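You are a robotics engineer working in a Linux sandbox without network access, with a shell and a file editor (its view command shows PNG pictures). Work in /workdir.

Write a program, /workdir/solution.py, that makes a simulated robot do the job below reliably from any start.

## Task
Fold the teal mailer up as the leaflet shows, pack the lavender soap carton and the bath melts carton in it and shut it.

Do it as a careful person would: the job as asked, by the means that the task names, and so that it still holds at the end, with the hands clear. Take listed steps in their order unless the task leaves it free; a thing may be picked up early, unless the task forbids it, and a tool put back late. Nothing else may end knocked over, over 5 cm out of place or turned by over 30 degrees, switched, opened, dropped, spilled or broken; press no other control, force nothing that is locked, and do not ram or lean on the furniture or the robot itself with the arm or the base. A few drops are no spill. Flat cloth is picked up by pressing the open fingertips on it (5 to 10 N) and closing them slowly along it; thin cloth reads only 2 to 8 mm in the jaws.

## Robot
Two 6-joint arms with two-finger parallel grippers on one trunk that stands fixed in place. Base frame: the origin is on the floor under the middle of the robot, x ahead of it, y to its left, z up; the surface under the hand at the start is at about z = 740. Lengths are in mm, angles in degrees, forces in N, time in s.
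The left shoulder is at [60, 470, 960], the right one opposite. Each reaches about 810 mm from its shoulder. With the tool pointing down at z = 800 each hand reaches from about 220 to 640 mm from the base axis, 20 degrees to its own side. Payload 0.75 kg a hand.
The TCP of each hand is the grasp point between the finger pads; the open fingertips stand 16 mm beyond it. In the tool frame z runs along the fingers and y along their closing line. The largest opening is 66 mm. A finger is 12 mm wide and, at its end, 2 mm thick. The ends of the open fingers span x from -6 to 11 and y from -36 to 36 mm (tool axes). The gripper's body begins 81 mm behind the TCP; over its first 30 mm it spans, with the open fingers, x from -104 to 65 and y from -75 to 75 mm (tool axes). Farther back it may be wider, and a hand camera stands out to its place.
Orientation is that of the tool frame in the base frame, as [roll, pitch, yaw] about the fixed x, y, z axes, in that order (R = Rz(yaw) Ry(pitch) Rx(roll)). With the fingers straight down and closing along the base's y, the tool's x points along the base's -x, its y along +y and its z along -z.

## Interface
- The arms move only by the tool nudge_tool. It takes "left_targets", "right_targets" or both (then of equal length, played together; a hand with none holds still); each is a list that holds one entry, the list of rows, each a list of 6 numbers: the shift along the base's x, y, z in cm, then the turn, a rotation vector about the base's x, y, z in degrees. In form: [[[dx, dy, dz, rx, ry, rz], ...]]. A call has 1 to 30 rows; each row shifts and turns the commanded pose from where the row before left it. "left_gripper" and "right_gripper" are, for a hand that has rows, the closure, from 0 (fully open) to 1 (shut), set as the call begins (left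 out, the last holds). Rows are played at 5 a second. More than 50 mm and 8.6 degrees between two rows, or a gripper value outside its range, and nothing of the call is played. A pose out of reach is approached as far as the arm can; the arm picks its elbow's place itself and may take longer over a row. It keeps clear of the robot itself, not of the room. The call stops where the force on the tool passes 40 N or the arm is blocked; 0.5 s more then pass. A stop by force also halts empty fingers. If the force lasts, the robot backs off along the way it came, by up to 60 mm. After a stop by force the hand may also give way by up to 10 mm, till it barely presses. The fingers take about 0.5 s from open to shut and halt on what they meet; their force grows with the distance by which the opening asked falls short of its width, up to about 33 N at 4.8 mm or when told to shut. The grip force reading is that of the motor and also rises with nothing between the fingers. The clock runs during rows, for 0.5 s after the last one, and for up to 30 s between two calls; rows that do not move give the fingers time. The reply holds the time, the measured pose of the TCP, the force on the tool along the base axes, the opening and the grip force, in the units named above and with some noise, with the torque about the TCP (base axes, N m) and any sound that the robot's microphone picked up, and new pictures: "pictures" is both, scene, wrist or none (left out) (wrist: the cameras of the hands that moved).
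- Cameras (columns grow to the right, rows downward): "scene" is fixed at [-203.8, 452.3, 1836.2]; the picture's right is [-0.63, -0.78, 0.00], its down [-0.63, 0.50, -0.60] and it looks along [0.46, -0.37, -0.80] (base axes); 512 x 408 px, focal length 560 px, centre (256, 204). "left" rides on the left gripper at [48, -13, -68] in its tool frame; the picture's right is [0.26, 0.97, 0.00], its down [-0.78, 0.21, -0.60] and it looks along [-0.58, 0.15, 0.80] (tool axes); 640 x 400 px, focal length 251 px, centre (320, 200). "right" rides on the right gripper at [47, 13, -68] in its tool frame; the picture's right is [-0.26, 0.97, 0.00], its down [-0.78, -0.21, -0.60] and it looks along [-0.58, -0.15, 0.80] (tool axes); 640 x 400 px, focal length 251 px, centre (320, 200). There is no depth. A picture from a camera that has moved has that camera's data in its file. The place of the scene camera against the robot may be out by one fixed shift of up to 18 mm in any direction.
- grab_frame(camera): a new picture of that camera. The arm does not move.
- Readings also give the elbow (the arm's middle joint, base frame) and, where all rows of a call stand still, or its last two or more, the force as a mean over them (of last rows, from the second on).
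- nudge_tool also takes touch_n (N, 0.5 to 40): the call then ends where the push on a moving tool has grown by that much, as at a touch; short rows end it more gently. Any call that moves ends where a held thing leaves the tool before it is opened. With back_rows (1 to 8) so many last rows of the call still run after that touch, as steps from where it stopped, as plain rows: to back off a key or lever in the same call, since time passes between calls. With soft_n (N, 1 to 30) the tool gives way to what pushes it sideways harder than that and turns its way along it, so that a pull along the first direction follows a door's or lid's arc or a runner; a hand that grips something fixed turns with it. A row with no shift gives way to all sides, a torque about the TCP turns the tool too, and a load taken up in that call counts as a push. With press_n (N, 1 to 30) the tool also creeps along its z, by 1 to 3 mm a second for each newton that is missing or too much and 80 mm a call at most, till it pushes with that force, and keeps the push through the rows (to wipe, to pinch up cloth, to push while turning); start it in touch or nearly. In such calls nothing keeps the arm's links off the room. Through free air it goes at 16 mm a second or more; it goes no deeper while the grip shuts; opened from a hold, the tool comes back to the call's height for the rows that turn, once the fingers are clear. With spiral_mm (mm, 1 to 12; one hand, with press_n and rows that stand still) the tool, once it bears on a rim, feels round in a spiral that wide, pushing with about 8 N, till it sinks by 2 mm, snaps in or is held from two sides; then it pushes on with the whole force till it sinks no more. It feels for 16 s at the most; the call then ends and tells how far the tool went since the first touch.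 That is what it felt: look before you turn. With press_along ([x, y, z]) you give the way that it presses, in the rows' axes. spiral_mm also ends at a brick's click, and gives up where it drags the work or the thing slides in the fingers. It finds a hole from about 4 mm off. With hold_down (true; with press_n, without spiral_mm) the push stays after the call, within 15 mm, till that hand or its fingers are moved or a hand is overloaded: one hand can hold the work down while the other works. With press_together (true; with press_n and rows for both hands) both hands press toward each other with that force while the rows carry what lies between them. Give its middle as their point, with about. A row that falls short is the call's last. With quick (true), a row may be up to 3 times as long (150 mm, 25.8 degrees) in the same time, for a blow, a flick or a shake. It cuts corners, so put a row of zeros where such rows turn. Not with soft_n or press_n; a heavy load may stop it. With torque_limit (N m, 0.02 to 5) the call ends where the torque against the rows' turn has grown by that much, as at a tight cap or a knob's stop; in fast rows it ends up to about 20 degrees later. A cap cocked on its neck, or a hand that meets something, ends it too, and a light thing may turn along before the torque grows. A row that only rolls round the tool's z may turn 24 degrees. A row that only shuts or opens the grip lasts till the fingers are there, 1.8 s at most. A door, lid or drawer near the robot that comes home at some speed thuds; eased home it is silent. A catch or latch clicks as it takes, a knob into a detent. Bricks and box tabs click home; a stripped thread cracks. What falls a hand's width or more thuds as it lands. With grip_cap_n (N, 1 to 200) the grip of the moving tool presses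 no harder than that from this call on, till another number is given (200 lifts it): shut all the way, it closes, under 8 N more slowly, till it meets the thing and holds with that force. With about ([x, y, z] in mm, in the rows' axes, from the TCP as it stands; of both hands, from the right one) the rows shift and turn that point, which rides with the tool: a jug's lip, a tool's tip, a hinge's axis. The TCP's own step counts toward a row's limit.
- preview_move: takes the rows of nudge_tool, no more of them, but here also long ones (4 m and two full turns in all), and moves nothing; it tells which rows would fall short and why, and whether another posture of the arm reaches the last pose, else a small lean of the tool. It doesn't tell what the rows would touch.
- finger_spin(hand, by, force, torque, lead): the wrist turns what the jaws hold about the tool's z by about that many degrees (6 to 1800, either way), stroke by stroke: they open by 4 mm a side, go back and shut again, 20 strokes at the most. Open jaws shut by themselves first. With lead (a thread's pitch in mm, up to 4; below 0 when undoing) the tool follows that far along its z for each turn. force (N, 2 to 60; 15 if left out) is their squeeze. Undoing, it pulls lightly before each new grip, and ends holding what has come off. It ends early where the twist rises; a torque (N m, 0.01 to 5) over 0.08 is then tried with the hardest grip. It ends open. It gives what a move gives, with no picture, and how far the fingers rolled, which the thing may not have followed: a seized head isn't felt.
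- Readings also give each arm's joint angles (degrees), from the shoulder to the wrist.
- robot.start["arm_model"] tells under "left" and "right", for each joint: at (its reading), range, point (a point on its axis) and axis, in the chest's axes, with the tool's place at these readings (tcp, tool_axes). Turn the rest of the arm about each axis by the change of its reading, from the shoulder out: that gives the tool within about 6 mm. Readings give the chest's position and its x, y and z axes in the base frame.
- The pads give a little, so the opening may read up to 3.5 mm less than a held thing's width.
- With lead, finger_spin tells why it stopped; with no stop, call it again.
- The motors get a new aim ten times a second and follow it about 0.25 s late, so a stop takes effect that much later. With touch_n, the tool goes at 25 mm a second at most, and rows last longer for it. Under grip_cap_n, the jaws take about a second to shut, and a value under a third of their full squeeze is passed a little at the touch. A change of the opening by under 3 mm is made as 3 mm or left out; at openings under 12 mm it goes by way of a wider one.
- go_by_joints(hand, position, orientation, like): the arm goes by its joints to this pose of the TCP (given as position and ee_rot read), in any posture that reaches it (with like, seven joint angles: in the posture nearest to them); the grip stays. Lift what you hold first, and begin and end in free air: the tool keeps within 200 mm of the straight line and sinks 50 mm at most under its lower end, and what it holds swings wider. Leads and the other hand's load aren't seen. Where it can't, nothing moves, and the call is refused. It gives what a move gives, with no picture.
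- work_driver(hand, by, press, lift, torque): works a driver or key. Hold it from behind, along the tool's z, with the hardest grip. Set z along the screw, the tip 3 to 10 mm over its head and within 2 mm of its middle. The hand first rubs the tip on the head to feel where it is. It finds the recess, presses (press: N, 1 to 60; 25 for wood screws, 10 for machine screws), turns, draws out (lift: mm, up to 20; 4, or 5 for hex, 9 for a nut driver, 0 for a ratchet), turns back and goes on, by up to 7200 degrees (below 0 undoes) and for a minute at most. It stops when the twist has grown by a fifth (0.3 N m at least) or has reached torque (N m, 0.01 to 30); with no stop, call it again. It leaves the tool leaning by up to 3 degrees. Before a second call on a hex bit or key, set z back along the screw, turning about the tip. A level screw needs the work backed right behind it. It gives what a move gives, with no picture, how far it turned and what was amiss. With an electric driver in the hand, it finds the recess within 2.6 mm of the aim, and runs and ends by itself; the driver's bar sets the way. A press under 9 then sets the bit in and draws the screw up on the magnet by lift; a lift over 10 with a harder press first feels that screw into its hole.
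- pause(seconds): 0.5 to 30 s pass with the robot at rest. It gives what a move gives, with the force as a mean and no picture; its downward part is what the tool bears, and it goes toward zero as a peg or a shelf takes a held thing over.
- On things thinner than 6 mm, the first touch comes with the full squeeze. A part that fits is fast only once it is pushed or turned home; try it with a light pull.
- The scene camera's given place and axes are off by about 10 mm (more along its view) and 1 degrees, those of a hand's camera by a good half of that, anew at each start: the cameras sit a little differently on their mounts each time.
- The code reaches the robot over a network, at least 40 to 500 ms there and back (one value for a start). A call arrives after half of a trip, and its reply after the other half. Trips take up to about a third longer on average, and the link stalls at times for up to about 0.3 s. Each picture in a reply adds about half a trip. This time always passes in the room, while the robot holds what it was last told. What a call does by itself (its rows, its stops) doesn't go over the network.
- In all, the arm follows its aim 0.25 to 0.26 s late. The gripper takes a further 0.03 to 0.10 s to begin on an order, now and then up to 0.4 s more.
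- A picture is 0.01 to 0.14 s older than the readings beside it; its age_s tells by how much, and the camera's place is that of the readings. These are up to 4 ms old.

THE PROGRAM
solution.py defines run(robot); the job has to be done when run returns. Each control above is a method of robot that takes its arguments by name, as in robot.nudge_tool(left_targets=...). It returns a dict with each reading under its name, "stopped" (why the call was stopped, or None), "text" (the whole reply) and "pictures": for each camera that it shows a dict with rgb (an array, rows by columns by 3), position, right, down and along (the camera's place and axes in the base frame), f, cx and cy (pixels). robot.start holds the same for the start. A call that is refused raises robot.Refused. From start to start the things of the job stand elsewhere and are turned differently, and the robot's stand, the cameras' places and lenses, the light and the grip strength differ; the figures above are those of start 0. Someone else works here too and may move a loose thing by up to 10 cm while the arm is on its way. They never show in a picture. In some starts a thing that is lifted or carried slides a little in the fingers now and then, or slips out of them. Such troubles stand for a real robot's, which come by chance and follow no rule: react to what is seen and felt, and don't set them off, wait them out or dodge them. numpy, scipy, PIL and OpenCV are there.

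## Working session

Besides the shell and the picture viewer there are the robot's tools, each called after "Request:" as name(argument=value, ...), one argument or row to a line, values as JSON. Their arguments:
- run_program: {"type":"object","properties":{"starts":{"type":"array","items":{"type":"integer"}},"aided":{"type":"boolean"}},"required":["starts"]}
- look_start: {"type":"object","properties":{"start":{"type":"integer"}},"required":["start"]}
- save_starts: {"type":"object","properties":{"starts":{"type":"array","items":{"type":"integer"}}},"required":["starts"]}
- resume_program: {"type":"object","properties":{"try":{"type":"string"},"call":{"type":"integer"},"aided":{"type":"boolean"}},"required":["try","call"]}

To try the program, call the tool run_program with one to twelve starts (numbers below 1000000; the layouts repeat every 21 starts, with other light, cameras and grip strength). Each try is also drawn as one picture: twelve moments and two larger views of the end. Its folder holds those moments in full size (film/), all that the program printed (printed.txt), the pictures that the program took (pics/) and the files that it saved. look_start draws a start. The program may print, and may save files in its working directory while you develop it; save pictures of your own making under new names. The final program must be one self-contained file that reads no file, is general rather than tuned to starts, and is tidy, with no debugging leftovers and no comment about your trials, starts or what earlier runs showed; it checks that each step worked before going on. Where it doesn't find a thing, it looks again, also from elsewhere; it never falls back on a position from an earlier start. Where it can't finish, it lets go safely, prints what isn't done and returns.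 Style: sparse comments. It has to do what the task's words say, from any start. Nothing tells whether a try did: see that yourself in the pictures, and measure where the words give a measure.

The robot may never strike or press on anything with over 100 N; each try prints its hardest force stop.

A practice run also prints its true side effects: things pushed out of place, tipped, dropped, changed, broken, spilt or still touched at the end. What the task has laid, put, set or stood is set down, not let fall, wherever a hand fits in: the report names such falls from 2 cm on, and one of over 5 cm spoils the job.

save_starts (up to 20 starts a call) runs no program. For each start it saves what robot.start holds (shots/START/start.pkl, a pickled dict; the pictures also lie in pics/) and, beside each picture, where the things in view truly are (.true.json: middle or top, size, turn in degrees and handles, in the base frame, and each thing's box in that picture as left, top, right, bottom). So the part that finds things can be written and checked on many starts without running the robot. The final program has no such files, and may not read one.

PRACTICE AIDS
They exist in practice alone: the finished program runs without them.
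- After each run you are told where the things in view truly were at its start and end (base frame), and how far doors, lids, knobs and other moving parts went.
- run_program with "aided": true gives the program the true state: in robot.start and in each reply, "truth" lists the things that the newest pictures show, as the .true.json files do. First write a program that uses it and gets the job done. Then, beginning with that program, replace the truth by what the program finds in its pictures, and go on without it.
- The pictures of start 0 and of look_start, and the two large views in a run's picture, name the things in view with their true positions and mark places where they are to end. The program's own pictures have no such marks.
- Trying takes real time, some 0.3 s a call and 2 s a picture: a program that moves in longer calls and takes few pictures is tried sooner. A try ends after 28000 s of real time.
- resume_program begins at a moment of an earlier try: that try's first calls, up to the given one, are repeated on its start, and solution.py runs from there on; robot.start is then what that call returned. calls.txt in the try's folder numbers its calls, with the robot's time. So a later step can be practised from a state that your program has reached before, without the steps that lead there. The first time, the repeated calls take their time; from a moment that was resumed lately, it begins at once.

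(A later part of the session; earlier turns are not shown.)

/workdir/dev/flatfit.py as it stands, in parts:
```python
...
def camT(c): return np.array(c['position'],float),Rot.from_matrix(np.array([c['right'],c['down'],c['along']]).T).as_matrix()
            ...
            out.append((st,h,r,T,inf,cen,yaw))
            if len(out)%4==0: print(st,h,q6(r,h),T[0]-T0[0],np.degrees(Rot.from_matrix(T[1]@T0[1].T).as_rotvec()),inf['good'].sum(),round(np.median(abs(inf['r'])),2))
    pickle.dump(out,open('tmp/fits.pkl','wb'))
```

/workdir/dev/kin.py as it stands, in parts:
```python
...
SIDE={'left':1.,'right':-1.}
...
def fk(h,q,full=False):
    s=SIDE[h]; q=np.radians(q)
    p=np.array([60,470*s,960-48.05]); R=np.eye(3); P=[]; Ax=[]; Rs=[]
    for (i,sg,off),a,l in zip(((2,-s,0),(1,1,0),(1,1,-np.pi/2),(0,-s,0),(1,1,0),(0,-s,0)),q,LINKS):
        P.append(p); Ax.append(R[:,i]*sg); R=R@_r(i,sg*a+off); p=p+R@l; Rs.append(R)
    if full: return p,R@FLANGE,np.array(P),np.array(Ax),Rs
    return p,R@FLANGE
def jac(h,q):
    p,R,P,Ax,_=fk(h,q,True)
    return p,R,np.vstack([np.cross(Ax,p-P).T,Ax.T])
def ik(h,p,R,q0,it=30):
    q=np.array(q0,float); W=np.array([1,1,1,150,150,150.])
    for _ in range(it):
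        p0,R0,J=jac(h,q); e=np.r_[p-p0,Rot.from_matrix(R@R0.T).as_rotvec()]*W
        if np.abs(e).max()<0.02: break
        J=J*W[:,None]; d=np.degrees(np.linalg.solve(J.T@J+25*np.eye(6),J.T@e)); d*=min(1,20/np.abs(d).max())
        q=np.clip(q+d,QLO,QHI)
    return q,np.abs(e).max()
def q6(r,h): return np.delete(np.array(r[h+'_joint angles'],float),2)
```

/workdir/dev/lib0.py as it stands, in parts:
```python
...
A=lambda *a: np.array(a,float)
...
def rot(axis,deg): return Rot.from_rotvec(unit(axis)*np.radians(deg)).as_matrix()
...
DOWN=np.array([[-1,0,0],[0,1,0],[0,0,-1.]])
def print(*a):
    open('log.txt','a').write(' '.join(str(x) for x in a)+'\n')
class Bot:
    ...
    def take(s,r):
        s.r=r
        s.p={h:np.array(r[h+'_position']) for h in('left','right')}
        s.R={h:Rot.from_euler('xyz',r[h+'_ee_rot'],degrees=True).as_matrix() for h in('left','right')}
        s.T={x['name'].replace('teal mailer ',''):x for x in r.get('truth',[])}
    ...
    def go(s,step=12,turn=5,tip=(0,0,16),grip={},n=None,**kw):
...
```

View /workdir/tmp/m.png

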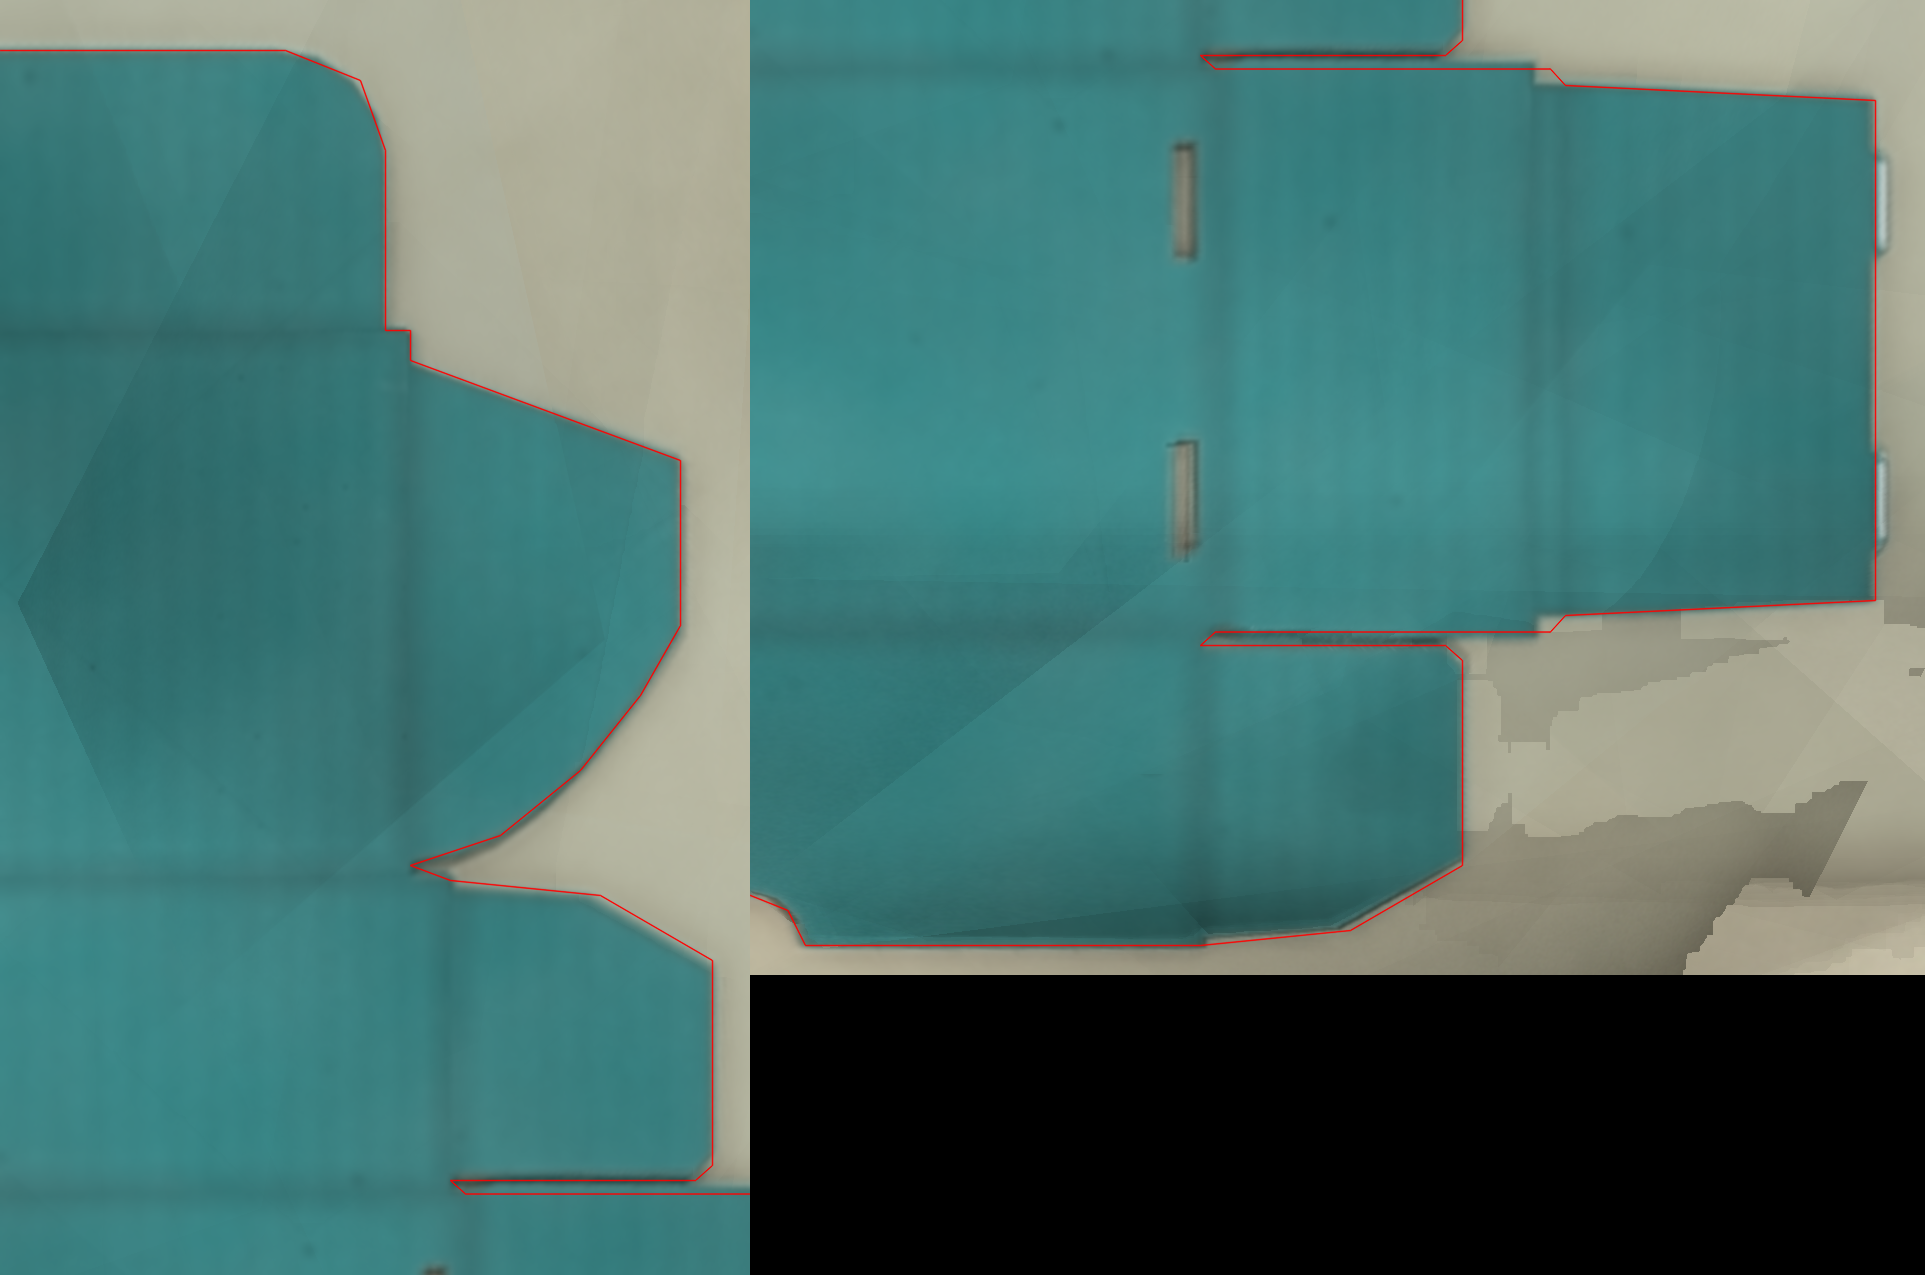

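```bash
cd /workdir; python3 - <<'E'
import re
s=open('dev/flatfit.py').read()
s=re.sub(r'HALF=np.array.*\n','HALF=np.array([(0,-109),(7.5,-112),(11,-119),(91,-119),(91,-117.5),(118,-115.2),(142,-101.8),(142,-62.5),(139,-59.5),(91,-59.5),(91,-57.3),(157,-57.3),(157,-53.2),(225,-50),(225,50),(157,53.2),(157,57.3),(91,57.3),(91,59.5),(139,59.5),(142,62.5),(142,101.8),(118,115.2),(91,117.5),(91,120),(82,120),(82,122.5),(91,124.2),(100,128),(108,133.5),(116,141),(128,156),(136,170),(136,203),(82,223),(82,229.5),(77,229.5),(76.5,265),(75,273),(71,279),(65,283.3),(57,285),(0,285)],float)\n',s)
s=s.replace("if len(out)%4==0: print","if 0: print")
open('dev/flatfit.py','w').write(s)
E
python3 dev/flatfit.py; cat > tmp/t.py <<'E'
import sys; sys.path.insert(0,'dev')
from flatfit import *
from scipy.optimize import least_squares
np.set_printoptions(precision=2,suppress=True,linewidth=200)
out=pickle.load(open('tmp/fits.pkl','rb'))
MASS=[(1,0.8,(20,0,220)),(2,0.79,(105,0,0)),(3,0.32,(51,0,0)),(4,0.41,(47,0,10)),(5,0.75,(-40+15,0,10))]
def grav(h,q):
    p,R,P,Ax,Rs=fk(h,q,True); t=np.zeros(6)
    for j,m,c in MASS:
        x=P[j]+Rs[j]@np.array(c,float)+(Rs[j]@[40,0,0] if j==5 else 0)
        t[:j+1]+=np.sum(Ax[:j+1]*np.cross(x-P[:j+1],[0,0,-9.81e-3*m]),1)
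    return t
def model(x,h,r):
    q=q6(r,h); c=r['pictures'][h]; T0=camT(c); p,R=np.array(r[h+'_position']),Rot.from_euler('xyz',r[h+'_ee_rot'],degrees=True).as_matrix()
    q,_=ik(h,p,R,q); g=grav(h,q)
    p1,R1=fk(h,q+x[:6]+x[6:12]*g+x[24:30]*np.tanh(g/.05)); sh=np.array([60,470*SIDE[h],960]); B=Rot.from_rotvec(np.radians(x[21:24])).as_matrix(); p1=sh+B@(p1-sh)+x[18:21]; R1=B@R1
    return p1+R1@(R.T@(T0[0]-p)+x[12:15]),R1@Rot.from_rotvec(np.radians(x[15:18])).as_matrix()@R.T@T0[1]
for st in(3,15):
  for h in SIDE:
    D=[];
    for o in out:
        if o[0]==st and o[1]==h and o[4]['good'].sum()>70 and np.median(abs(o[4]['r']))<.5 and (not D or np.abs(q6(o[2],h)-q6(D[-1][2],h)).max()>4): D.append(o)
    for name,sig in(('off+cam',[2]*6+[1e-4]*6+[4]*3+[1]*3+[1e-3]*6+[1e-4]*6),('+sag',[2]*6+[1]*6+[4]*3+[1]*3+[1e-3]*6+[1e-4]*6),('+lash',[2]*6+[1]*6+[4]*3+[1]*3+[1e-3]*6+[.5]*6),('+base',[2]*6+[1]*6+[4]*3+[1]*3+[3]*3+[.5]*3+[.5]*6)):
        sig=np.array(sig)
        def err(x):
            E=[]
            for o in D:
                p,R=model(x,h,o[2]); E.append(np.r_[p-o[3][0],200*Rot.from_matrix(R@o[3][1].T).as_rotvec()])
            return np.array(E)
        s=least_squares(lambda y:np.r_[err(y*sig).ravel()/1.,y],np.zeros(30),loss='soft_l1',max_nfev=6); x=s.x*sig
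        print(st,h,len(D),name,np.sqrt((err(x)**2).mean(0)))
        if name in('+sag','+lash'): print('    ',x[:6],x[6:12],x[12:18],x[24:] if name=='+lash' else '')
print(grav(h,q6(D[0][2],h)))
E
python3 tmp/t.py
```

```text
3 left 18 off+cam [2.47 1.78 2.08 1.82 2.56 1.49]
3 left 18 +sag [3.31 2.67 2.75 1.76 4.07 1.42]
     [ 1.32  0.73  0.07 -1.71 -2.21  0.1 ] [-0.    0.04 -0.04 -0.04 -0.01  0.  ] [-1.58 -0.8   2.12 -0.25 -0.19  0.04] 
3 left 18 +lash [3.3  2.64 2.76 1.77 4.1  1.43]
     [ 1.32  0.71  0.06 -1.71 -2.2   0.09] [ 0.    0.04 -0.05 -0.04 -0.01  0.  ] [-1.57 -0.78  2.1  -0.25 -0.19  0.04] [-0.    0.04  0.   -0.04 -0.01  0.  ]
3 left 18 +base [3.34 2.68 2.58 1.69 3.82 1.38]
3 right 11 off+cam [1.87 2.29 1.72 1.28 0.83 0.77]
3 right 11 +sag [1.94 2.11 1.59 1.37 0.76 0.78]
     [ 0.27  0.98  0.08 -1.68  1.77 -0.2 ] [-0.   -0.01 -0.29 -0.54  0.43  0.09] [ 4.04  2.72 -2.5  -0.19 -0.37 -0.13] 
3 right 11 +lash [1.96 2.07 1.6  1.33 0.76 0.77]
     [ 0.27  0.93 -0.04 -1.66  1.82 -0.25] [ 0.   -0.01 -0.28 -0.37  0.42  0.06] [ 4.17  2.64 -2.29 -0.19 -0.35 -0.14] [ 0.    0.05 -0.   -0.07 -0.01  0.23]
3 right 11 +base [1.99 1.84 1.52 1.24 0.66 0.77]
15 left 17 off+cam [1.27 1.23 1.22 0.75 0.78 0.66]
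15 left 17 +sag [2.16 1.78 1.13 0.62 0.95 0.66]
     [-0.29 -0.64  0.2   1.33 -1.06 -0.17] [ 0.    0.02  0.06  0.08 -0.12  0.  ] [ 1.97  4.91  0.36  0.12 -0.52 -0.24] 
15 left 17 +lash [2.08 1.73 1.11 0.72 1.01 0.65]
     [-0.28 -0.6   0.2   1.3  -1.05 -0.14] [-0.    0.02  0.06  0.06 -0.1   0.  ] [ 1.97  4.88  0.36  0.16 -0.52 -0.24] [ 0.   -0.04  0.01  0.07 -0.08  0.01]
15 left 17 +base [2.02 1.53 1.02 0.74 0.97 0.54]
15 right 23 off+cam [1.87 2.29 1.94 0.75 0.58 1.04]
15 right 23 +sag [5.25 3.19 3.12 4.48 1.88 4.03]
     [-0.14 -0.62 -0.2  -1.22  0.33  0.88] [-0.    0.01 -0.19  0.04  0.05  0.  ] [ 1.   -0.39 -0.93  0.2  -0.17  0.26] 
15 right 23 +lash [5.23 3.19 3.05 4.46 1.92 4.07]
     [-0.14 -0.61 -0.2  -1.21  0.32  0.87] [-0.    0.01 -0.19  0.04  0.05  0.  ] [ 0.99 -0.38 -0.93  0.2  -0.17  0.25] [-0.   -0.04 -0.01 -0.    0.04  0.01]
15 right 23 +base [5.11 3.15 3.03 4.4  1.84 4.09]
[ 0.   10.03  4.65 -0.49 -0.26  0.04]
```

```bash
cd /workdir; python3 - <<'E'
s=open('tmp/t.py').read()
a=s.index('        s=least_squares'); 
s=s[:a]+'''        Ws=[]
        for o in D:
            C=np.linalg.inv(o[4]['H']/1.0**2+1e-4*np.eye(6))+np.diag([.3,.3,.3,.3,.3,.3])**2; Ws.append(np.linalg.cholesky(np.linalg.inv(C)).T)
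        f=lambda y:np.r_[np.concatenate([W@e for W,e in zip(Ws,err(y*sig))]),y]
        y=np.zeros(30)
        for it in range(3):
            r=f(y); J=np.array([(f(y+np.eye(30)[i]*1e-3)-r)/1e-3 for i in range(30)]).T; y=y-np.linalg.lstsq(J,r,rcond=None)[0]
        x=y*sig; E=err(x)
        print(st,h,len(D),name,np.median(abs(E),0),round(np.mean(f(y)**2),2))
        if name in('+sag','+base'): print('    ',x[:6],x[6:12],x[12:18],x[18:] if name=='+base' else '')
'''
s=s.replace("q,_=ik(h,p,R,q); g=grav(h,q)","if 'q' not in r: r['q']=ik(h,p,R,q)[0]; r['g']=grav(h,r['q'])\n    q=r['q']; g=r['g']")
open('tmp/t.py','w').write(s)
E
python3 tmp/t.py
```

```text
3 left 18 off+cam [1.79 1.28 1.8  0.98 1.13 0.7 ] 7.58
3 left 18 +sag [1.69 1.44 1.39 1.45 1.08 0.59] 6.65
     [ 1.09 -1.16  1.16 -1.85 -3.22  0.08] [-0.    0.03  0.13  0.54 -0.12 -2.55] [-6.6  -2.71 10.45 -0.64  0.48  0.13] 
3 left 18 +lash [1.61 1.44 1.41 1.26 1.13 0.64] 6.23
3 left 18 +base [1.19 0.61 1.08 0.63 1.39 0.48] 4.12
     [ 0.79  0.87  0.1  -1.66 -3.23 -0.17] [ 0.   -0.04  0.15 -0.1  -1.18 -0.17] [-6.25 -1.4   8.7  -0.34  0.39  0.11] [-5.65 -0.42  1.67  0.27 -0.86 -0.05 -0.    0.05  0.01  0.05  0.28 -0.54]
3 right 11 off+cam [1.83 1.86 0.99 0.54 0.53 0.44] 2.0
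3 right 11 +sag [1.91 1.66 0.87 0.54 0.61 0.36] 1.74
     [ 0.32  0.9   0.34 -1.82  1.66 -0.09] [ 0.    0.   -0.31 -0.29  0.6   0.39] [ 2.36  3.82 -3.29 -0.2  -0.32 -0.1 ] 
3 right 11 +lash [1.95 1.73 0.86 0.63 0.66 0.36] 1.69
3 right 11 +base [1.81 1.93 0.81 0.75 0.64 0.38] 1.6
     [ 0.41  0.52  0.44 -1.82  1.79 -0.02] [-0.    0.02 -0.27 -0.13  1.    0.04] [ 2.99  3.68 -2.26 -0.16 -0.43 -0.11] [ 2.09  0.86 -0.32  0.17 -0.02  0.03 -0.    0.03  0.03  0.04 -0.13  0.14]
15 left 17 off+cam [1.11 1.08 0.68 0.67 0.48 0.42] 1.14
15 left 17 +sag [1.03 1.2  0.55 0.78 0.65 0.34] 0.86
     [-0.16 -0.77  0.77  1.41 -1.27 -0.02] [-0.    0.03 -0.02  0.41  0.   -0.91] [ 1.52  6.67  0.3  -0.   -0.43 -0.32] 
15 left 17 +lash [0.96 1.1  0.54 0.71 0.61 0.32] 0.82
15 left 17 +base [0.75 0.77 0.49 0.45 0.55 0.32] 0.54
     [-0.22 -0.39  0.14  1.33 -1.03 -0.13] [ 0.    0.01 -0.   -0.26 -0.22 -0.02] [ 1.05  6.6  -2.29 -0.05 -0.39 -0.35] [-1.84  0.99 -3.34 -0.03  0.12  0.01  0.   -0.02  0.01  0.03  0.04 -0.05]
15 right 23 off+cam [1.42 1.14 0.94 0.39 0.67 0.15] 1.06
15 right 23 +sag [1.44 1.57 1.03 0.46 0.6  0.19] 0.87
     [ 1.32 -0.63  0.01 -2.89 -0.7   2.46] [ 0.    0.03 -0.02  0.11  0.32  0.08] [ 1.75 -5.29 -9.49 -0.07  0.2   0.86] 
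15 right 23 +lash [1.46 1.58 1.01 0.45 0.62 0.18] 0.86
15 right 23 +base [0.65 1.09 0.38 0.44 0.21 0.14] 0.4
     [ 0.83 -0.2  -0.21 -3.06 -0.77  2.05] [0.   0.01 0.02 0.34 0.15 0.03] [ 1.52 -5.85 -9.71 -0.03  0.14  0.8 ] [-3.7   2.08  1.46  0.26  0.32  0.05  0.   -0.01 -0.01  0.03  0.04  0.06]
```

```bash
cd /workdir; cat > dev/e4.py <<'E'
def run(robot):
    b=Bot(robot); data=[]
    for tips in(((320,150,900),(320,-150,900)),((300,300,850),(300,-300,850))):
        b.go(left=[(A(*tips[0]),rot(Z,-50)@rot(Y,-30)@DOWN)],right=[(A(*tips[1]),rot(Z,50)@rot(Y,-30)@DOWN)],step=25,grip={'left':1,'right':1})
        q0={h:ik(h,*b.cmd[h],q6(b.r,h))[0] for h in SIDE}
        for n,amp in((1,.5),(3,1),(6,2.)):
          d=0
          for sg in ([1]*5+[-1]*10+[1]*5 if n==1 else [1,-1,-1,1]):
            d+=sg*(n*amp if n>1 else .7)/1.
            q={h:q0[h]+d*A(.6,.6,-1,1,1,1)*(1 if n<6 else .6) for h in SIDE}
            b.go(**{h:[fk(h,q[h])] for h in SIDE},tip=(0,0,0),n=n,step=50,turn=8)
            data.append((n,sg,q,b.r))
    pickle.dump(data,open('data.pkl','wb'))
E
cat dev/kin.py dev/lib0.py dev/e4.py > solution.py
cat > tmp/t2.py <<'E'
import pickle,numpy as np
def plane(i,a,b):
    c=pickle.load(open(f'shots/{i}/start.pkl','rb'))['pictures']['scene']
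    r=[c['along']+c['right']*(p[0]-256)/c['f']+c['down']*(p[1]-204)/c['f'] for p in(a,b)]
    for z in(780,820,860,900): print(i,z,[(c['position']+x*(z-c['position'][2])/x[2]).round()[:2] for x in r])
plane(0,(137,389),(486,136)); plane(15,(130,80),(152,408)); plane(15,(136,90),(161,408))
E
python3 tmp/t2.py
```

```text
0 780 [array([210., 408.]), array([ 207., -639.])]
0 820 [array([194., 410.]), array([ 191., -597.])]
0 860 [array([178., 411.]), array([ 175., -556.])]
0 900 [array([163., 413.]), array([ 160., -515.])]
15 780 [array([178., 664.]), array([ 181., -305.])]
15 820 [array([182., 580.]), array([ 185., -326.])]
15 860 [array([187., 497.]), array([ 190., -346.])]
15 900 [array([192., 414.]), array([ 194., -367.])]
15 780 [array([192., 599.]), array([ 192., -308.])]
15 820 [array([196., 520.]), array([ 196., -328.])]
15 860 [array([200., 441.]), array([ 200., -349.])]
15 900 [array([203., 362.]), array([ 203., -369.])]
```

Request:
run_program(
  starts=[15],
)

```text
start 15: the program ran to its end; ended at 66 s after 58 calls; force stops 0; side effects: none; picture: runs/007_start15/film.png
truly, at the start (base frame, mm): teal mailer middle [348.0, 19.0, 741.0], turned -96.0 degrees; lavender soap carton middle [535.0, 204.0, 749.0], turned 55.0 degrees; teal mailer inside top [352.0, 19.0, 743.0], turned -96.0 degrees; bath melts carton middle [442.0, -269.0, 749.0], turned -25.0 degrees; teal mailer right inner wall middle [327.0, -174.0, 741.0], turned to 0.0 degrees (shut 90.0, open 0.0); teal mailer right wall top middle [330.0, -140.0, 741.0], turned to 0.0 degrees (shut 90.0, open 0.0); teal mailer right outer wall middle [334.0, -105.0, 741.0], turned to -0.0 degrees (shut 90.0, open 0.0); teal mailer right front ear middle [249.0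, -86.0, 741.0], turned to -0.0 degrees (shut 90.0, open 0.0); teal mailer right back ear middle [422.0, -105.0, 741.0], turned to 0.0 degrees (shut 90.0, open 0.0); teal mailer front wall middle [261.0, 29.0, 741.0], turned to 0.0 degrees (shut 90.0, open 0.0); teal mailer right lid wing middle [510.0, -105.0, 741.0], turned to 0.0 degrees (shut 90.0, open 0.0); teal mailer back wall middle [436.0, 9.0, 741.0], turned to -0.0 degrees (shut 90.0, open 0.0); teal mailer lid middle [521.0, 0.0, 741.0], turned to -0.0 degrees (shut 90.0, open 0.0); teal mailer left front ear middle [275.0, 143.0, 741.0], turned to -0.0 degrees (shut 90.0, open 0.0); teal mailer left outer wall middle [362.0, 143.0, 741.0], turned to -0.0 degrees (shut 90.0, open 0.0)
truly, at the end (base frame, mm): teal mailer middle [348.0, 19.0, 741.0], turned -96.0 degrees; lavender soap carton middle [535.0, 204.0, 749.0], turned 55.0 degrees; teal mailer inside top [352.0, 19.0, 743.0], turned -96.0 degrees; bath melts carton middle [442.0, -269.0, 749.0], turned -25.0 degrees; teal mailer left inner wall middle [370.0, 212.0, 741.0], turned to 0.0 degrees (shut 90.0, open 0.0); teal mailer right inner wall middle [327.0, -174.0, 741.0], turned to 0.0 degrees (shut 90.0, open 0.0); teal mailer left wall top middle [366.0, 178.0, 741.0], turned to 0.0 degrees (shut 90.0, open 0.0); teal mailer right wall top middle [330.0, -140.0, 741.0], turned to 0.0 degrees (shut 90.0, open 0.0); teal mailer left front ear middle [275.0, 143.0, 741.0], turned to -0.0 degrees (shut 90.0, open 0.0); teal mailer left outer wall middle [362.0, 143.0, 741.0], turned to -0.0 degrees (shut 90.0, open 0.0); teal mailer right outer wall middle [334.0, -105.0, 741.0], turned to -0.0 degrees (shut 90.0, open 0.0); teal mailer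 right front ear middle [249.0, -86.0, 741.0], turned to -0.0 degrees (shut 90.0, open 0.0); teal mailer right back ear middle [422.0, -105.0, 741.0], turned to 0.0 degrees (shut 90.0, open 0.0); teal mailer left back ear middle [447.0, 124.0, 741.0], turned to 0.0 degrees (shut 90.0, open 0.0); teal mailer front wall middle [261.0, 29.0, 741.0], turned to 0.0 degrees (shut 90.0, open 0.0); teal mailer right lid wing middle [510.0, -105.0, 741.0], turned to 0.0 degrees (shut 90.0, open 0.0)
truly, parts that move: teal mailer right inner wall turns from 90 (shut) to 0 (open) degrees: 0 at the start, 0 to 0 on the way, 0 at the end; teal mailer right wall top turns from 90 (shut) to 0 (open) degrees: 0 at the start, 0 to 0 on the way, 0 at the end; teal mailer right outer wall turns from 90 (shut) to 0 (open) degrees: -0 at the start, -0 to -0 on the way, -0 at the end; teal mailer right front ear turns from 90 (shut) to 0 (open) degrees: -0 at the start, -0 to -0 on the way, -0 at the end; teal mailer right back ear turns from 90 (shut) to 0 (open) degrees: 0 at the start, 0 to 0 on the way, 0 at the end; teal mailer front wall turns from 90 (shut) to 0 (open) degrees: 0 at the start, 0 to 0 on the way, 0 at the end; teal mailer right lid wing turns from 90 (shut) to 0 (open) degrees: 0 at the start, 0 to 0 on the way, 0 at the end; teal mailer back wall turns from 90 (shut) to 0 (open) degrees: -0 at the start, -0 to -0 on the way, -0 at the end
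```

```bash
cd /workdir; d=$(ls -d runs/* | tail -1); cat > tmp/t2.py <<E
import sys,pickle; sys.path.insert(0,'dev')
from kin import *
np.set_printoptions(precision=2,suppress=True,linewidth=200)
D=pickle.load(open('$d/data.pkl','rb'))
for h in SIDE:
    E=[];T=[]
    for k,(n,sg,q,r) in enumerate(D):
        qm=q6(r,h); J=jac(h,qm)[2]; tau=J.T@np.r_[np.array(r[h+'_force'])/1000,r[h+'_torque']]
        E.append(qm-q[h]); T.append(tau)
        if h=='left' and (k%28 in(2,4,6,9,14,19) or n>1): print(h,n,sg,qm-q[h],tau)
    E=np.array(E);T=np.array(T)
    print(h,q[h],np.array([np.polyfit(E[:,j],T[:,j],1) for j in range(6)]).T)
    for o in(0,28): print(E[[o+4,o+19]].mean(0),E[[o+13,o+14]].mean(0))
E
python3 tmp/t2.py
```

```text
left 1 1 [-0.09 -0.85  1.13 -2.23  0.24  2.  ] [-0.43  0.3   0.95 -0.16  0.41 -0.05]
left 1 1 [-0.23 -0.89  1.33 -2.03 -0.16  1.7 ] [-0.21  0.25  0.7  -0.07  0.27 -0.01]
left 1 -1 [ 0.41 -0.05  0.33 -1.43  0.34  1.4 ] [ 0.08 -0.12 -0.92  0.02 -0.44  0.02]
left 1 -1 [ 0.47  0.11  0.33 -1.93  0.24  2.3 ] [ 0.01  0.3  -0.57  0.05 -0.32  0.05]
left 1 -1 [ 0.37  0.11  0.23 -1.33  0.34  1.3 ] [ 0.21  0.39 -0.62  0.08 -0.35  0.05]
left 1 1 [-0.23 -0.69  1.13 -2.03 -0.06  1.5 ] [-0.65  0.05  0.73 -0.18  0.35 -0.04]
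left 3 1 [-0.03 -0.79  1.03 -2.43  0.34  1.8 ] [ 0.08  0.06  0.83 -0.    0.39 -0.03]
left 3 -1 [ 0.47  0.21  0.23 -1.83  0.44  2.1 ] [ 0.15  0.04 -1.01  0.15 -0.54  0.11]
left 3 -1 [ 0.37  0.11  0.23 -1.53  0.54  1.7 ] [ 0.07  0.21 -0.44  0.05 -0.24  0.04]
left 3 1 [-0.33 -0.89  1.23 -1.63  0.04  1.4 ] [-0.2  -0.03  0.57 -0.05  0.34 -0.01]
left 6 1 [-0.05 -0.91  1.23 -2.43  0.14  2.  ] [ 0.05  0.22  1.11 -0.03  0.54 -0.01]
left 6 -1 [ 0.47  0.21  0.23 -1.63  0.54  1.7 ] [ 0.53  0.07 -0.61  0.15 -0.29  0.04]
left 6 -1 [ 0.39  0.03  0.33 -1.63  0.34  1.8 ] [-0.06  0.51 -0.29  0.   -0.15  0.01]
left 6 1 [-0.33 -0.89  1.13 -1.53  0.14  1.  ] [0.26 0.14 0.93 0.06 0.44 0.  ]
left 1 1 [-0.27 -1.74  1.13 -1.99 -0.14  1.66] [ 0.07  0.03  0.58 -0.12  0.2  -0.06]
left 1 1 [-0.31 -1.78  1.13 -2.49 -0.24  2.46] [-0.11  0.09  0.85 -0.13  0.2  -0.02]
left 1 -1 [ 0.43 -0.84  0.23 -2.09  0.06  2.36] [ 0.28  0.14 -0.72  0.21 -0.1   0.09]
left 1 -1 [ 0.39 -0.88 -0.07 -3.29  0.56  3.36] [ 0.05  0.09 -0.7   0.05 -0.25 -0.01]
left 1 -1 [-0.11 -1.08  0.23 -0.89  0.56  0.66] [-0.09  0.11 -0.44  0.01 -0.19 -0.  ]
left 1 1 [-0.31 -1.58  0.93 -2.49  0.16  2.36] [-0.05  0.23  1.05 -0.16  0.27 -0.06]
left 3 1 [-0.31 -1.58  1.13 -2.29 -0.04  2.16] [-0.12  0.1   0.85 -0.18  0.19 -0.06]
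left 3 -1 [ 0.39 -0.88  0.33 -0.79  0.06  1.06] [ 0.21  0.27 -0.27  0.05 -0.    0.  ]
left 3 -1 [ 0.49 -1.08  0.33 -1.89  0.06  2.06] [-0.02  0.05 -0.49  0.03 -0.15 -0.  ]
left 3 1 [-0.41 -1.68  1.13 -2.09  0.06  2.16] [-0.08  0.1   0.8  -0.07  0.22  0.01]
left 6 1 [-0.23 -1.4   1.13 -1.79 -0.34  1.96] [ 0.05 -0.09  0.77 -0.1   0.3   0.  ]
left 6 -1 [ 0.29 -1.08  0.23 -1.79  0.46  2.16] [ 0.13 -0.08 -0.71  0.08 -0.16  0.01]
left 6 -1 [-0.09 -1.16  0.13 -1.39  0.86  1.06] [ 0.2  -0.18 -0.84  0.05 -0.16 -0.01]
left 6 1 [-0.51 -1.58  0.93 -2.59  0.16  2.16] [ 0.05  0.23  0.78 -0.15  0.21 -0.08]
left [ 27.11 -11.62 151.37  43.09  16.54 -61.96] [[ 0.19  0.05  1.44  0.05 -0.74 -0.  ]
 [-0.01  0.16 -0.92  0.1   0.18  0.  ]]
[-0.23 -0.79  1.23 -2.03 -0.11  1.6 ] [ 0.41  0.1   0.23 -1.53  0.34  1.6 ]
[-0.31 -1.68  1.03 -2.49 -0.04  2.41] [ 0.08 -1.04  0.18 -1.69  0.51  1.56]
right [ 27.11 -11.62 151.38  43.11  16.54 -61.99] [[ 0.15  0.02  1.39  0.01 -0.06  0.  ]
 [ 0.21  0.12 -0.32 -0.02  0.11  0.  ]]
[-0.93 -0.89  1.13  2.56 -0.01 -3.64] [-0.39  0.   -0.02  4.11  0.84 -4.04]
[-1.36 -1.23  0.32  0.59  2.41 -1.46] [-1.12 -0.99 -0.43  0.94  3.11 -1.66]
```

```bash
cd /workdir; cat > dev/e4.py <<'E'
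def run(robot):
    b=Bot(robot); data=[]
    def ori(h,t,r): return rot(Z,-50*SIDE[h])@rot(Y,-t)@rot(Z,r*SIDE[h])@DOWN
    for h in SIDE:
        p=A(330,300*SIDE[h],950); R=ori(h,0,0)
        b.take(robot.go_by_joints(hand=h,position=p.tolist(),orientation=Rot.from_matrix(R).as_euler('xyz',degrees=True).tolist())); b.cmd[h]=(p,R)
        print(b.r['text'][-300:],b.p[h])
    for x,y,z,t,r in((330,130,900,0,0),(330,320,850,0,40),(400,100,850,45,0),(330,130,850,25,90)):
        b.go(**{h:[(A(x,y*SIDE[h],z),ori(h,t,r))] for h in SIDE},step=25,grip={'left':1,'right':1})
        q0={h:ik(h,*b.cmd[h],q6(b.r,h))[0] for h in SIDE}
        d=0
        for sg in [1,-1,-1,1]:
            d+=sg*3
            q={h:q0[h]+d*A(.6,.6,-1,1,1,1) for h in SIDE}
            b.go(**{h:[fk(h,q[h]),fk(h,q[h])] for h in SIDE},tip=(0,0,0),n=4,step=50,turn=8)
            data.append(('free',sg,q,b.r))
    for x,y,t,r in((330,290,0,0),(330,260,30,0),(330,260,20,90)):
        P={h:A(x,y*SIDE[h],800) for h in SIDE}
        b.go(**{h:[(P[h],ori(h,t,r))] for h in SIDE},step=25)
        b.go(**{h:[(P[h]-[0,0,50],None)] for h in SIDE},step=8)
        for d in((0,0,-8),(0,0,-8),(0,0,-6),(6,0,0),(-12,0,0),(6,6,0),(0,-12,0),(0,6,0)):
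            for h in SIDE: P[h]=P[h]+d
            b.go(**{h:[(P[h]-[0,0,50],None),(None,None),(None,None),(None,None)] for h in SIDE},step=8)
            data.append(('press',d,{h:ik(h,*b.cmd[h],q6(b.r,h))[0] for h in SIDE},b.r))
        b.go(**{h:[(A(x,y*SIDE[h],800),None)] for h in SIDE},step=25)
    pickle.dump(data,open('data.pkl','wb'))
E
cat dev/kin.py dev/lib0.py dev/e4.py > solution.py
```

```text
(no output)
```

Request:
run_program(
  starts=[15],
)

```text
start 15: the program ran to its end; ended at 111 s after 55 calls; force stops 4, the hardest at 50 N; side effects: none; picture: runs/008_start15/film.png
truly, at the start (base frame, mm): teal mailer middle [348.0, 19.0, 741.0], turned -96.0 degrees; lavender soap carton middle [535.0, 204.0, 749.0], turned 55.0 degrees; teal mailer inside top [352.0, 19.0, 743.0], turned -96.0 degrees; bath melts carton middle [442.0, -269.0, 749.0], turned -25.0 degrees; teal mailer right inner wall middle [327.0, -174.0, 741.0], turned to 0.0 degrees (shut 90.0, open 0.0); teal mailer right wall top middle [330.0, -140.0, 741.0], turned to 0.0 degrees (shut 90.0, open 0.0); teal mailer right outer wall middle [334.0, -105.0, 741.0], turned to -0.0 degrees (shut 90.0, open 0.0); teal mailer right front ear middle [249.0, -86.0, 741.0], turned to -0.0 degrees (shut 90.0, open 0.0); teal mailer right back ear middle [422.0, -105.0, 741.0], turned to 0.0 degrees (shut 90.0, open 0.0); teal mailer front wall middle [261.0, 29.0, 741.0], turned to 0.0 degrees (shut 90.0, open 0.0); teal mailer right lid wing middle [510.0, -105.0, 741.0], turned to 0.0 degrees (shut 90.0, open 0.0); teal mailer back wall middle [436.0, 9.0, 741.0], turned to -0.0 degrees (shut 90.0, open 0.0); teal mailer lid middle [521.0, 0.0, 741.0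], turned to -0.0 degrees (shut 90.0, open 0.0); teal mailer left front ear middle [275.0, 143.0, 741.0], turned to -0.0 degrees (shut 90.0, open 0.0); teal mailer left outer wall middle [362.0, 143.0, 741.0], turned to -0.0 degrees (shut 90.0, open 0.0)
truly, at the end (base frame, mm): teal mailer middle [348.0, 19.0, 741.0], turned -96.0 degrees; lavender soap carton middle [535.0, 204.0, 749.0], turned 55.0 degrees; teal mailer inside top [352.0, 19.0, 743.0], turned -96.0 degrees; bath melts carton middle [442.0, -269.0, 749.0], turned -25.0 degrees; teal mailer left inner wall middle [370.0, 212.0, 741.0], turned to 0.0 degrees (shut 90.0, open 0.0); teal mailer right inner wall middle [327.0, -174.0, 741.0], turned to 0.0 degrees (shut 90.0, open 0.0); teal mailer left wall top middle [366.0, 178.0, 741.0], turned to 0.0 degrees (shut 90.0, open 0.0); teal mailer left front ear middle [275.0, 143.0, 741.0], turned to -0.0 degrees (shut 90.0, open 0.0); teal mailer left outer wall middle [362.0, 143.0, 741.0], turned to -0.0 degrees (shut 90.0, open 0.0); teal mailer right back ear middle [422.0, -105.0, 741.0], turned to 0.0 degrees (shut 90.0, open 0.0); teal mailer left back ear middle [447.0, 124.0, 741.0], turned to 0.0 degrees (shut 90.0, open 0.0); teal mailer front wall middle [261.0, 29.0, 741.0], turned to 0.0 degrees (shut 90.0, open 0.0); teal mailer right lid wing middle [510.0, -105.0, 741.0], turned to 0.0 degrees (shut 90.0, open 0.0); teal mailer left lid wing middle [533.0, 104.0, 741.0], turned to 0.0 degrees (shut 90.0, open 0.0); teal mailer back wall middle [436.0, 9.0, 741.0], turned to -0.0 degrees (shut 90.0, open 0.0); teal mailer lid middle [521.0, 0.0, 741.0], turned to -0.0 degrees (shut 90.0, open 0.0)
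truly, parts that move: teal mailer right inner wall turns from 90 (shut) to 0 (open) degrees: 0 at the start, 0 to 0 on the way, 0 at the end; teal mailer right wall top turns from 90 (shut) to 0 (open) degrees: 0 at the start, 0 to 0 on the way, 0 at the end; teal mailer right outer wall turns from 90 (shut) to 0 (open) degrees: -0 at the start, -0 to -0 on the way, -0 at the end; teal mailer right front ear turns from 90 (shut) to 0 (open) degrees: -0 at the start, -0 to -0 on the way, -0 at the end; teal mailer right back ear turns from 90 (shut) to 0 (open) degrees: 0 at the start, 0 to 0 on the way, 0 at the end; teal mailer front wall turns from 90 (shut) to 0 (open) degrees: 0 at the start, 0 to 0 on the way, 0 at the end; teal mailer right lid wing turns from 90 (shut) to 0 (open) degrees: 0 at the start, 0 to 0 on the way, 0 at the end; teal mailer back wall turns from 90 (shut) to 0 (open) degrees: -0 at the start, -0 to -0 on the way, -0 at the end
```

```bash
cd /workdir; d=$(ls -d runs/* | tail -1); tail -8 $d/log.txt; cat > tmp/t2.py <<E
import sys,pickle; sys.path.insert(0,'dev')
from kin import *
np.set_printoptions(precision=2,suppress=True,linewidth=200)
D=pickle.load(open('$d/data.pkl','rb'))
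for h in SIDE:
    E=[];T=[]
    for k,(n,sg,q,r) in enumerate(D):
        qm=q6(r,h); J=jac(h,qm)[2]; F=np.array(r.get(h+'_mean force',r[h+'_force'])); tau=J.T@np.r_[F/1000,r[h+'_torque']]
        E.append(qm-q[h]); T.append(tau)
        if h=='left' and n=='press' and k<32: print(sg,qm-q[h],tau,F,r[h+'_position'])
    E=np.array(E);T=np.array(T)
    print(h,np.array([np.polyfit(E[16:,j],T[16:,j],1) for j in range(6)]).T,np.array([np.corrcoef(E[16:,j],T[16:,j])[0,1] for j in range(6)]))
    for o in(0,4,8,12): a,c=E[[o,o+3]].mean(0),E[[o+1,o+2]].mean(0); print(D[o][2][h].round(),(a+c)/2,(c-a)/2)
E
python3 tmp/t2.py
```

```text
right_joint angles: [32.5, -2.2, 0.0, 115.6, -0.1, 68.2, -17.5]
right_elbow: [101.0, -443.9, 1262.0]
chest position: [0.0, 0.1, 959.9]
chest axes: [[1.0, 0.0, 0.0], [0.0, 1.0, 0.0], [0.0, 0.0, 1.0]] [ 328.2 -299.4  943.3]
STOP stopped in row 3 (left hand): the force on the tool passed its limit at 49 N (the readings are from after the stop); the commanded pose is now the mea
STOP stopped in row 3 (left hand): the force on the tool passed its limit at 50 N (the readings are from after the stop); the commanded pose is now the mea
STOP stopped in row 5 (left hand): the force on the tool passed its limit at 41 N (the readings are from after the stop); the commanded pose is now the mea
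STOP stopped in row 4 (right hand): the force on the tool passed its limit at 45 N (the readings are from after the stop); the commanded pose is now the me
(0, 0, -8) [-0.49 -0.63  1.84 -4.7   2.19  6.71] [-0.02 -0.29 -0.22 -0.03  0.03 -0.01] [ 0.39 -0.11  1.01] [320.1, 310.9, 756.8]
(0, 0, -8) [-0.49 -1.85  1.87 -4.9   3.29  6.8 ] [ 0.23 -6.84 -0.49  0.01  1.8  -0.05] [-6.16  3.04 27.43] [320.3, 310.9, 756.1]
(0, 0, -6) [-0.49 -1.95  2.07 -4.9   3.09  6.9 ] [ 0.34 -9.78 -0.27  0.1   2.68  0.02] [-10.25   4.87  39.67] [319.9, 310.9, 756.2]
(6, 0, 0) [-0.11 -3.34  2.95 -4.9   3.69  7.18] [ 0.29 -5.06  2.19  0.2   2.69  0.04] [-10.96   5.4   24.7 ] [321.0, 311.3, 756.1]
(-12, 0, 0) [-1.19 -2.95  1.81 -5.2   3.33  6.61] [-0.44 -4.92 -1.55 -0.26  0.59 -0.05] [-0.66  2.27 17.62] [320.5, 311.7, 756.1]
(6, 6, 0) [ 0.2  -3.11  2.09 -5.1   3.12  7.3 ] [ 0.88 -3.87 -0.38  0.32  0.76  0.01] [-4.92 -0.42 15.01] [320.7, 311.7, 756.0]
(0, -12, 0) [-1.46 -3.27  2.78 -5.2   3.7   6.63] [-0.93 -4.99  1.46 -0.37  2.29 -0.05] [-6.9   7.94 23.02] [321.0, 311.5, 756.2]
(0, 6, 0) [-0.59 -2.94  2.02 -5.2   4.12  7.3 ] [-0.21 -5.27  0.25 -0.07  1.78  0.01] [-5.58  4.13 22.37] [321.0, 311.5, 756.1]
(0, 0, -8) [-0.51 -4.03  2.07 -1.81 -5.37  4.96] [ 0.06 -0.4  -0.27  0.03  0.12  0.03] [ 0.04 -0.38  1.3 ] [316.6, 284.7, 763.8]
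(0, 0, -8) [-0.5  -4.93  2.51 -0.24 -5.59  3.23] [ 0.26 -4.22  2.09 -0.17 -0.2  -0.03] [-9.69  6.13 21.77] [316.7, 285.5, 759.7]
(0, 0, -6) [-0.51 -4.93  2.91  1.24 -4.69  1.35] [ 0.18 -7.93  2.85 -0.19  0.21 -0.01] [-15.95  10.89  37.76] [316.2, 285.5, 759.9]
(6, 0, 0) [-0.61 -4.93  3.01  1.24 -4.49  1.15] [ 0.81 -6.28  4.02 -0.3  -0.18 -0.  ] [-17.64   9.56  33.24] [316.3, 285.5, 759.9]
(-12, 0, 0) [-1.4  -5.78  2.51  1.15 -4.45  1.04] [-0.27 -3.86 -0.43  0.    0.54 -0.03] [-2.9   3.34 15.29] [318.0, 284.5, 760.1]
(6, 6, 0) [ 0.13 -5.87  2.89  1.24 -4.07  1.56] [ 0.68 -3.84 -1.34 -0.12  1.14 -0.06] [-2.54 -0.53 13.28] [317.6, 284.4, 760.2]
(0, -12, 0) [-1.31 -6.3   3.89  3.8  -4.37 -0.89] [-1.72 -2.82  2.96  0.07 -1.04 -0.08] [-6.82 11.76 17.09] [318.2, 284.3, 760.1]
(0, 6, 0) [-0.3  -6.13  3.23  3.48 -4.83 -0.39] [-1.17 -1.51  2.15  0.05 -0.88 -0.04] [-4.39  7.74 10.48] [318.0, 284.1, 760.2]
left [[ 0.77 -0.73  0.88 -0.    0.09  0.  ]
 [ 0.5  -6.18 -1.17 -0.05  0.42 -0.02]] [ 0.6  -0.37  0.62 -0.22  0.34  0.51]
[53. 21. 89.  3. 72.  5.] [ 0.    1.26  0.36 -0.03  0.18 -0.02] [ 0.3   0.75 -0.57  0.13  0.23  0.37]
[ 31.   5. 123.   3.  54.  22.] [-0.03  0.81  0.43 -0.08 -0.06 -0.15] [ 0.27  0.5  -0.4   0.12  0.08  0.05]
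[ 48.  20. 117. -36.  -1.  40.] [ -0.42  -1.84   2.3   77.23   7.15 -73.83] [ 0.47  0.53 -0.62  8.42  1.23 -8.07]
[ 54.  13. 117.   1.  27.  97.] [ -3.43  -1.91   4.09  11.73   1.1  -10.4 ] [ 0.22  0.53 -0.58  0.8   0.25 -0.62]
right [[ 0.06 -0.53  0.61 -0.    0.05  0.  ]
 [ 0.09 -4.97  0.29 -0.01  0.43 -0.  ]] [ 0.25 -0.3   0.55 -0.13  0.33  0.25]
[53. 21. 89.  3. 72.  5.] [ 0.    1.19  0.36  0.05  0.23 -0.05] [ 0.25  0.68 -0.43  0.1   0.08  0.35]
[ 31.   5. 123.   3.  54.  22.] [ 0.02  0.86  0.4   0.07 -0.11 -0.23] [ 0.28  0.4  -0.37  0.13  0.12  0.23]
[ 48.  20. 117. -36.  -1.  40.] [  0.28  -1.52   1.65  48.85   6.77 -45.48] [ 0.67  0.4  -0.38  8.98  0.6  -8.4 ]
[ 54.  13. 117.   1.  27.  97.] [ -3.33  -1.19   2.84  12.91   2.22 -11.64] [ 0.27  0.5  -0.52  0.62  0.22 -0.4 ]
```

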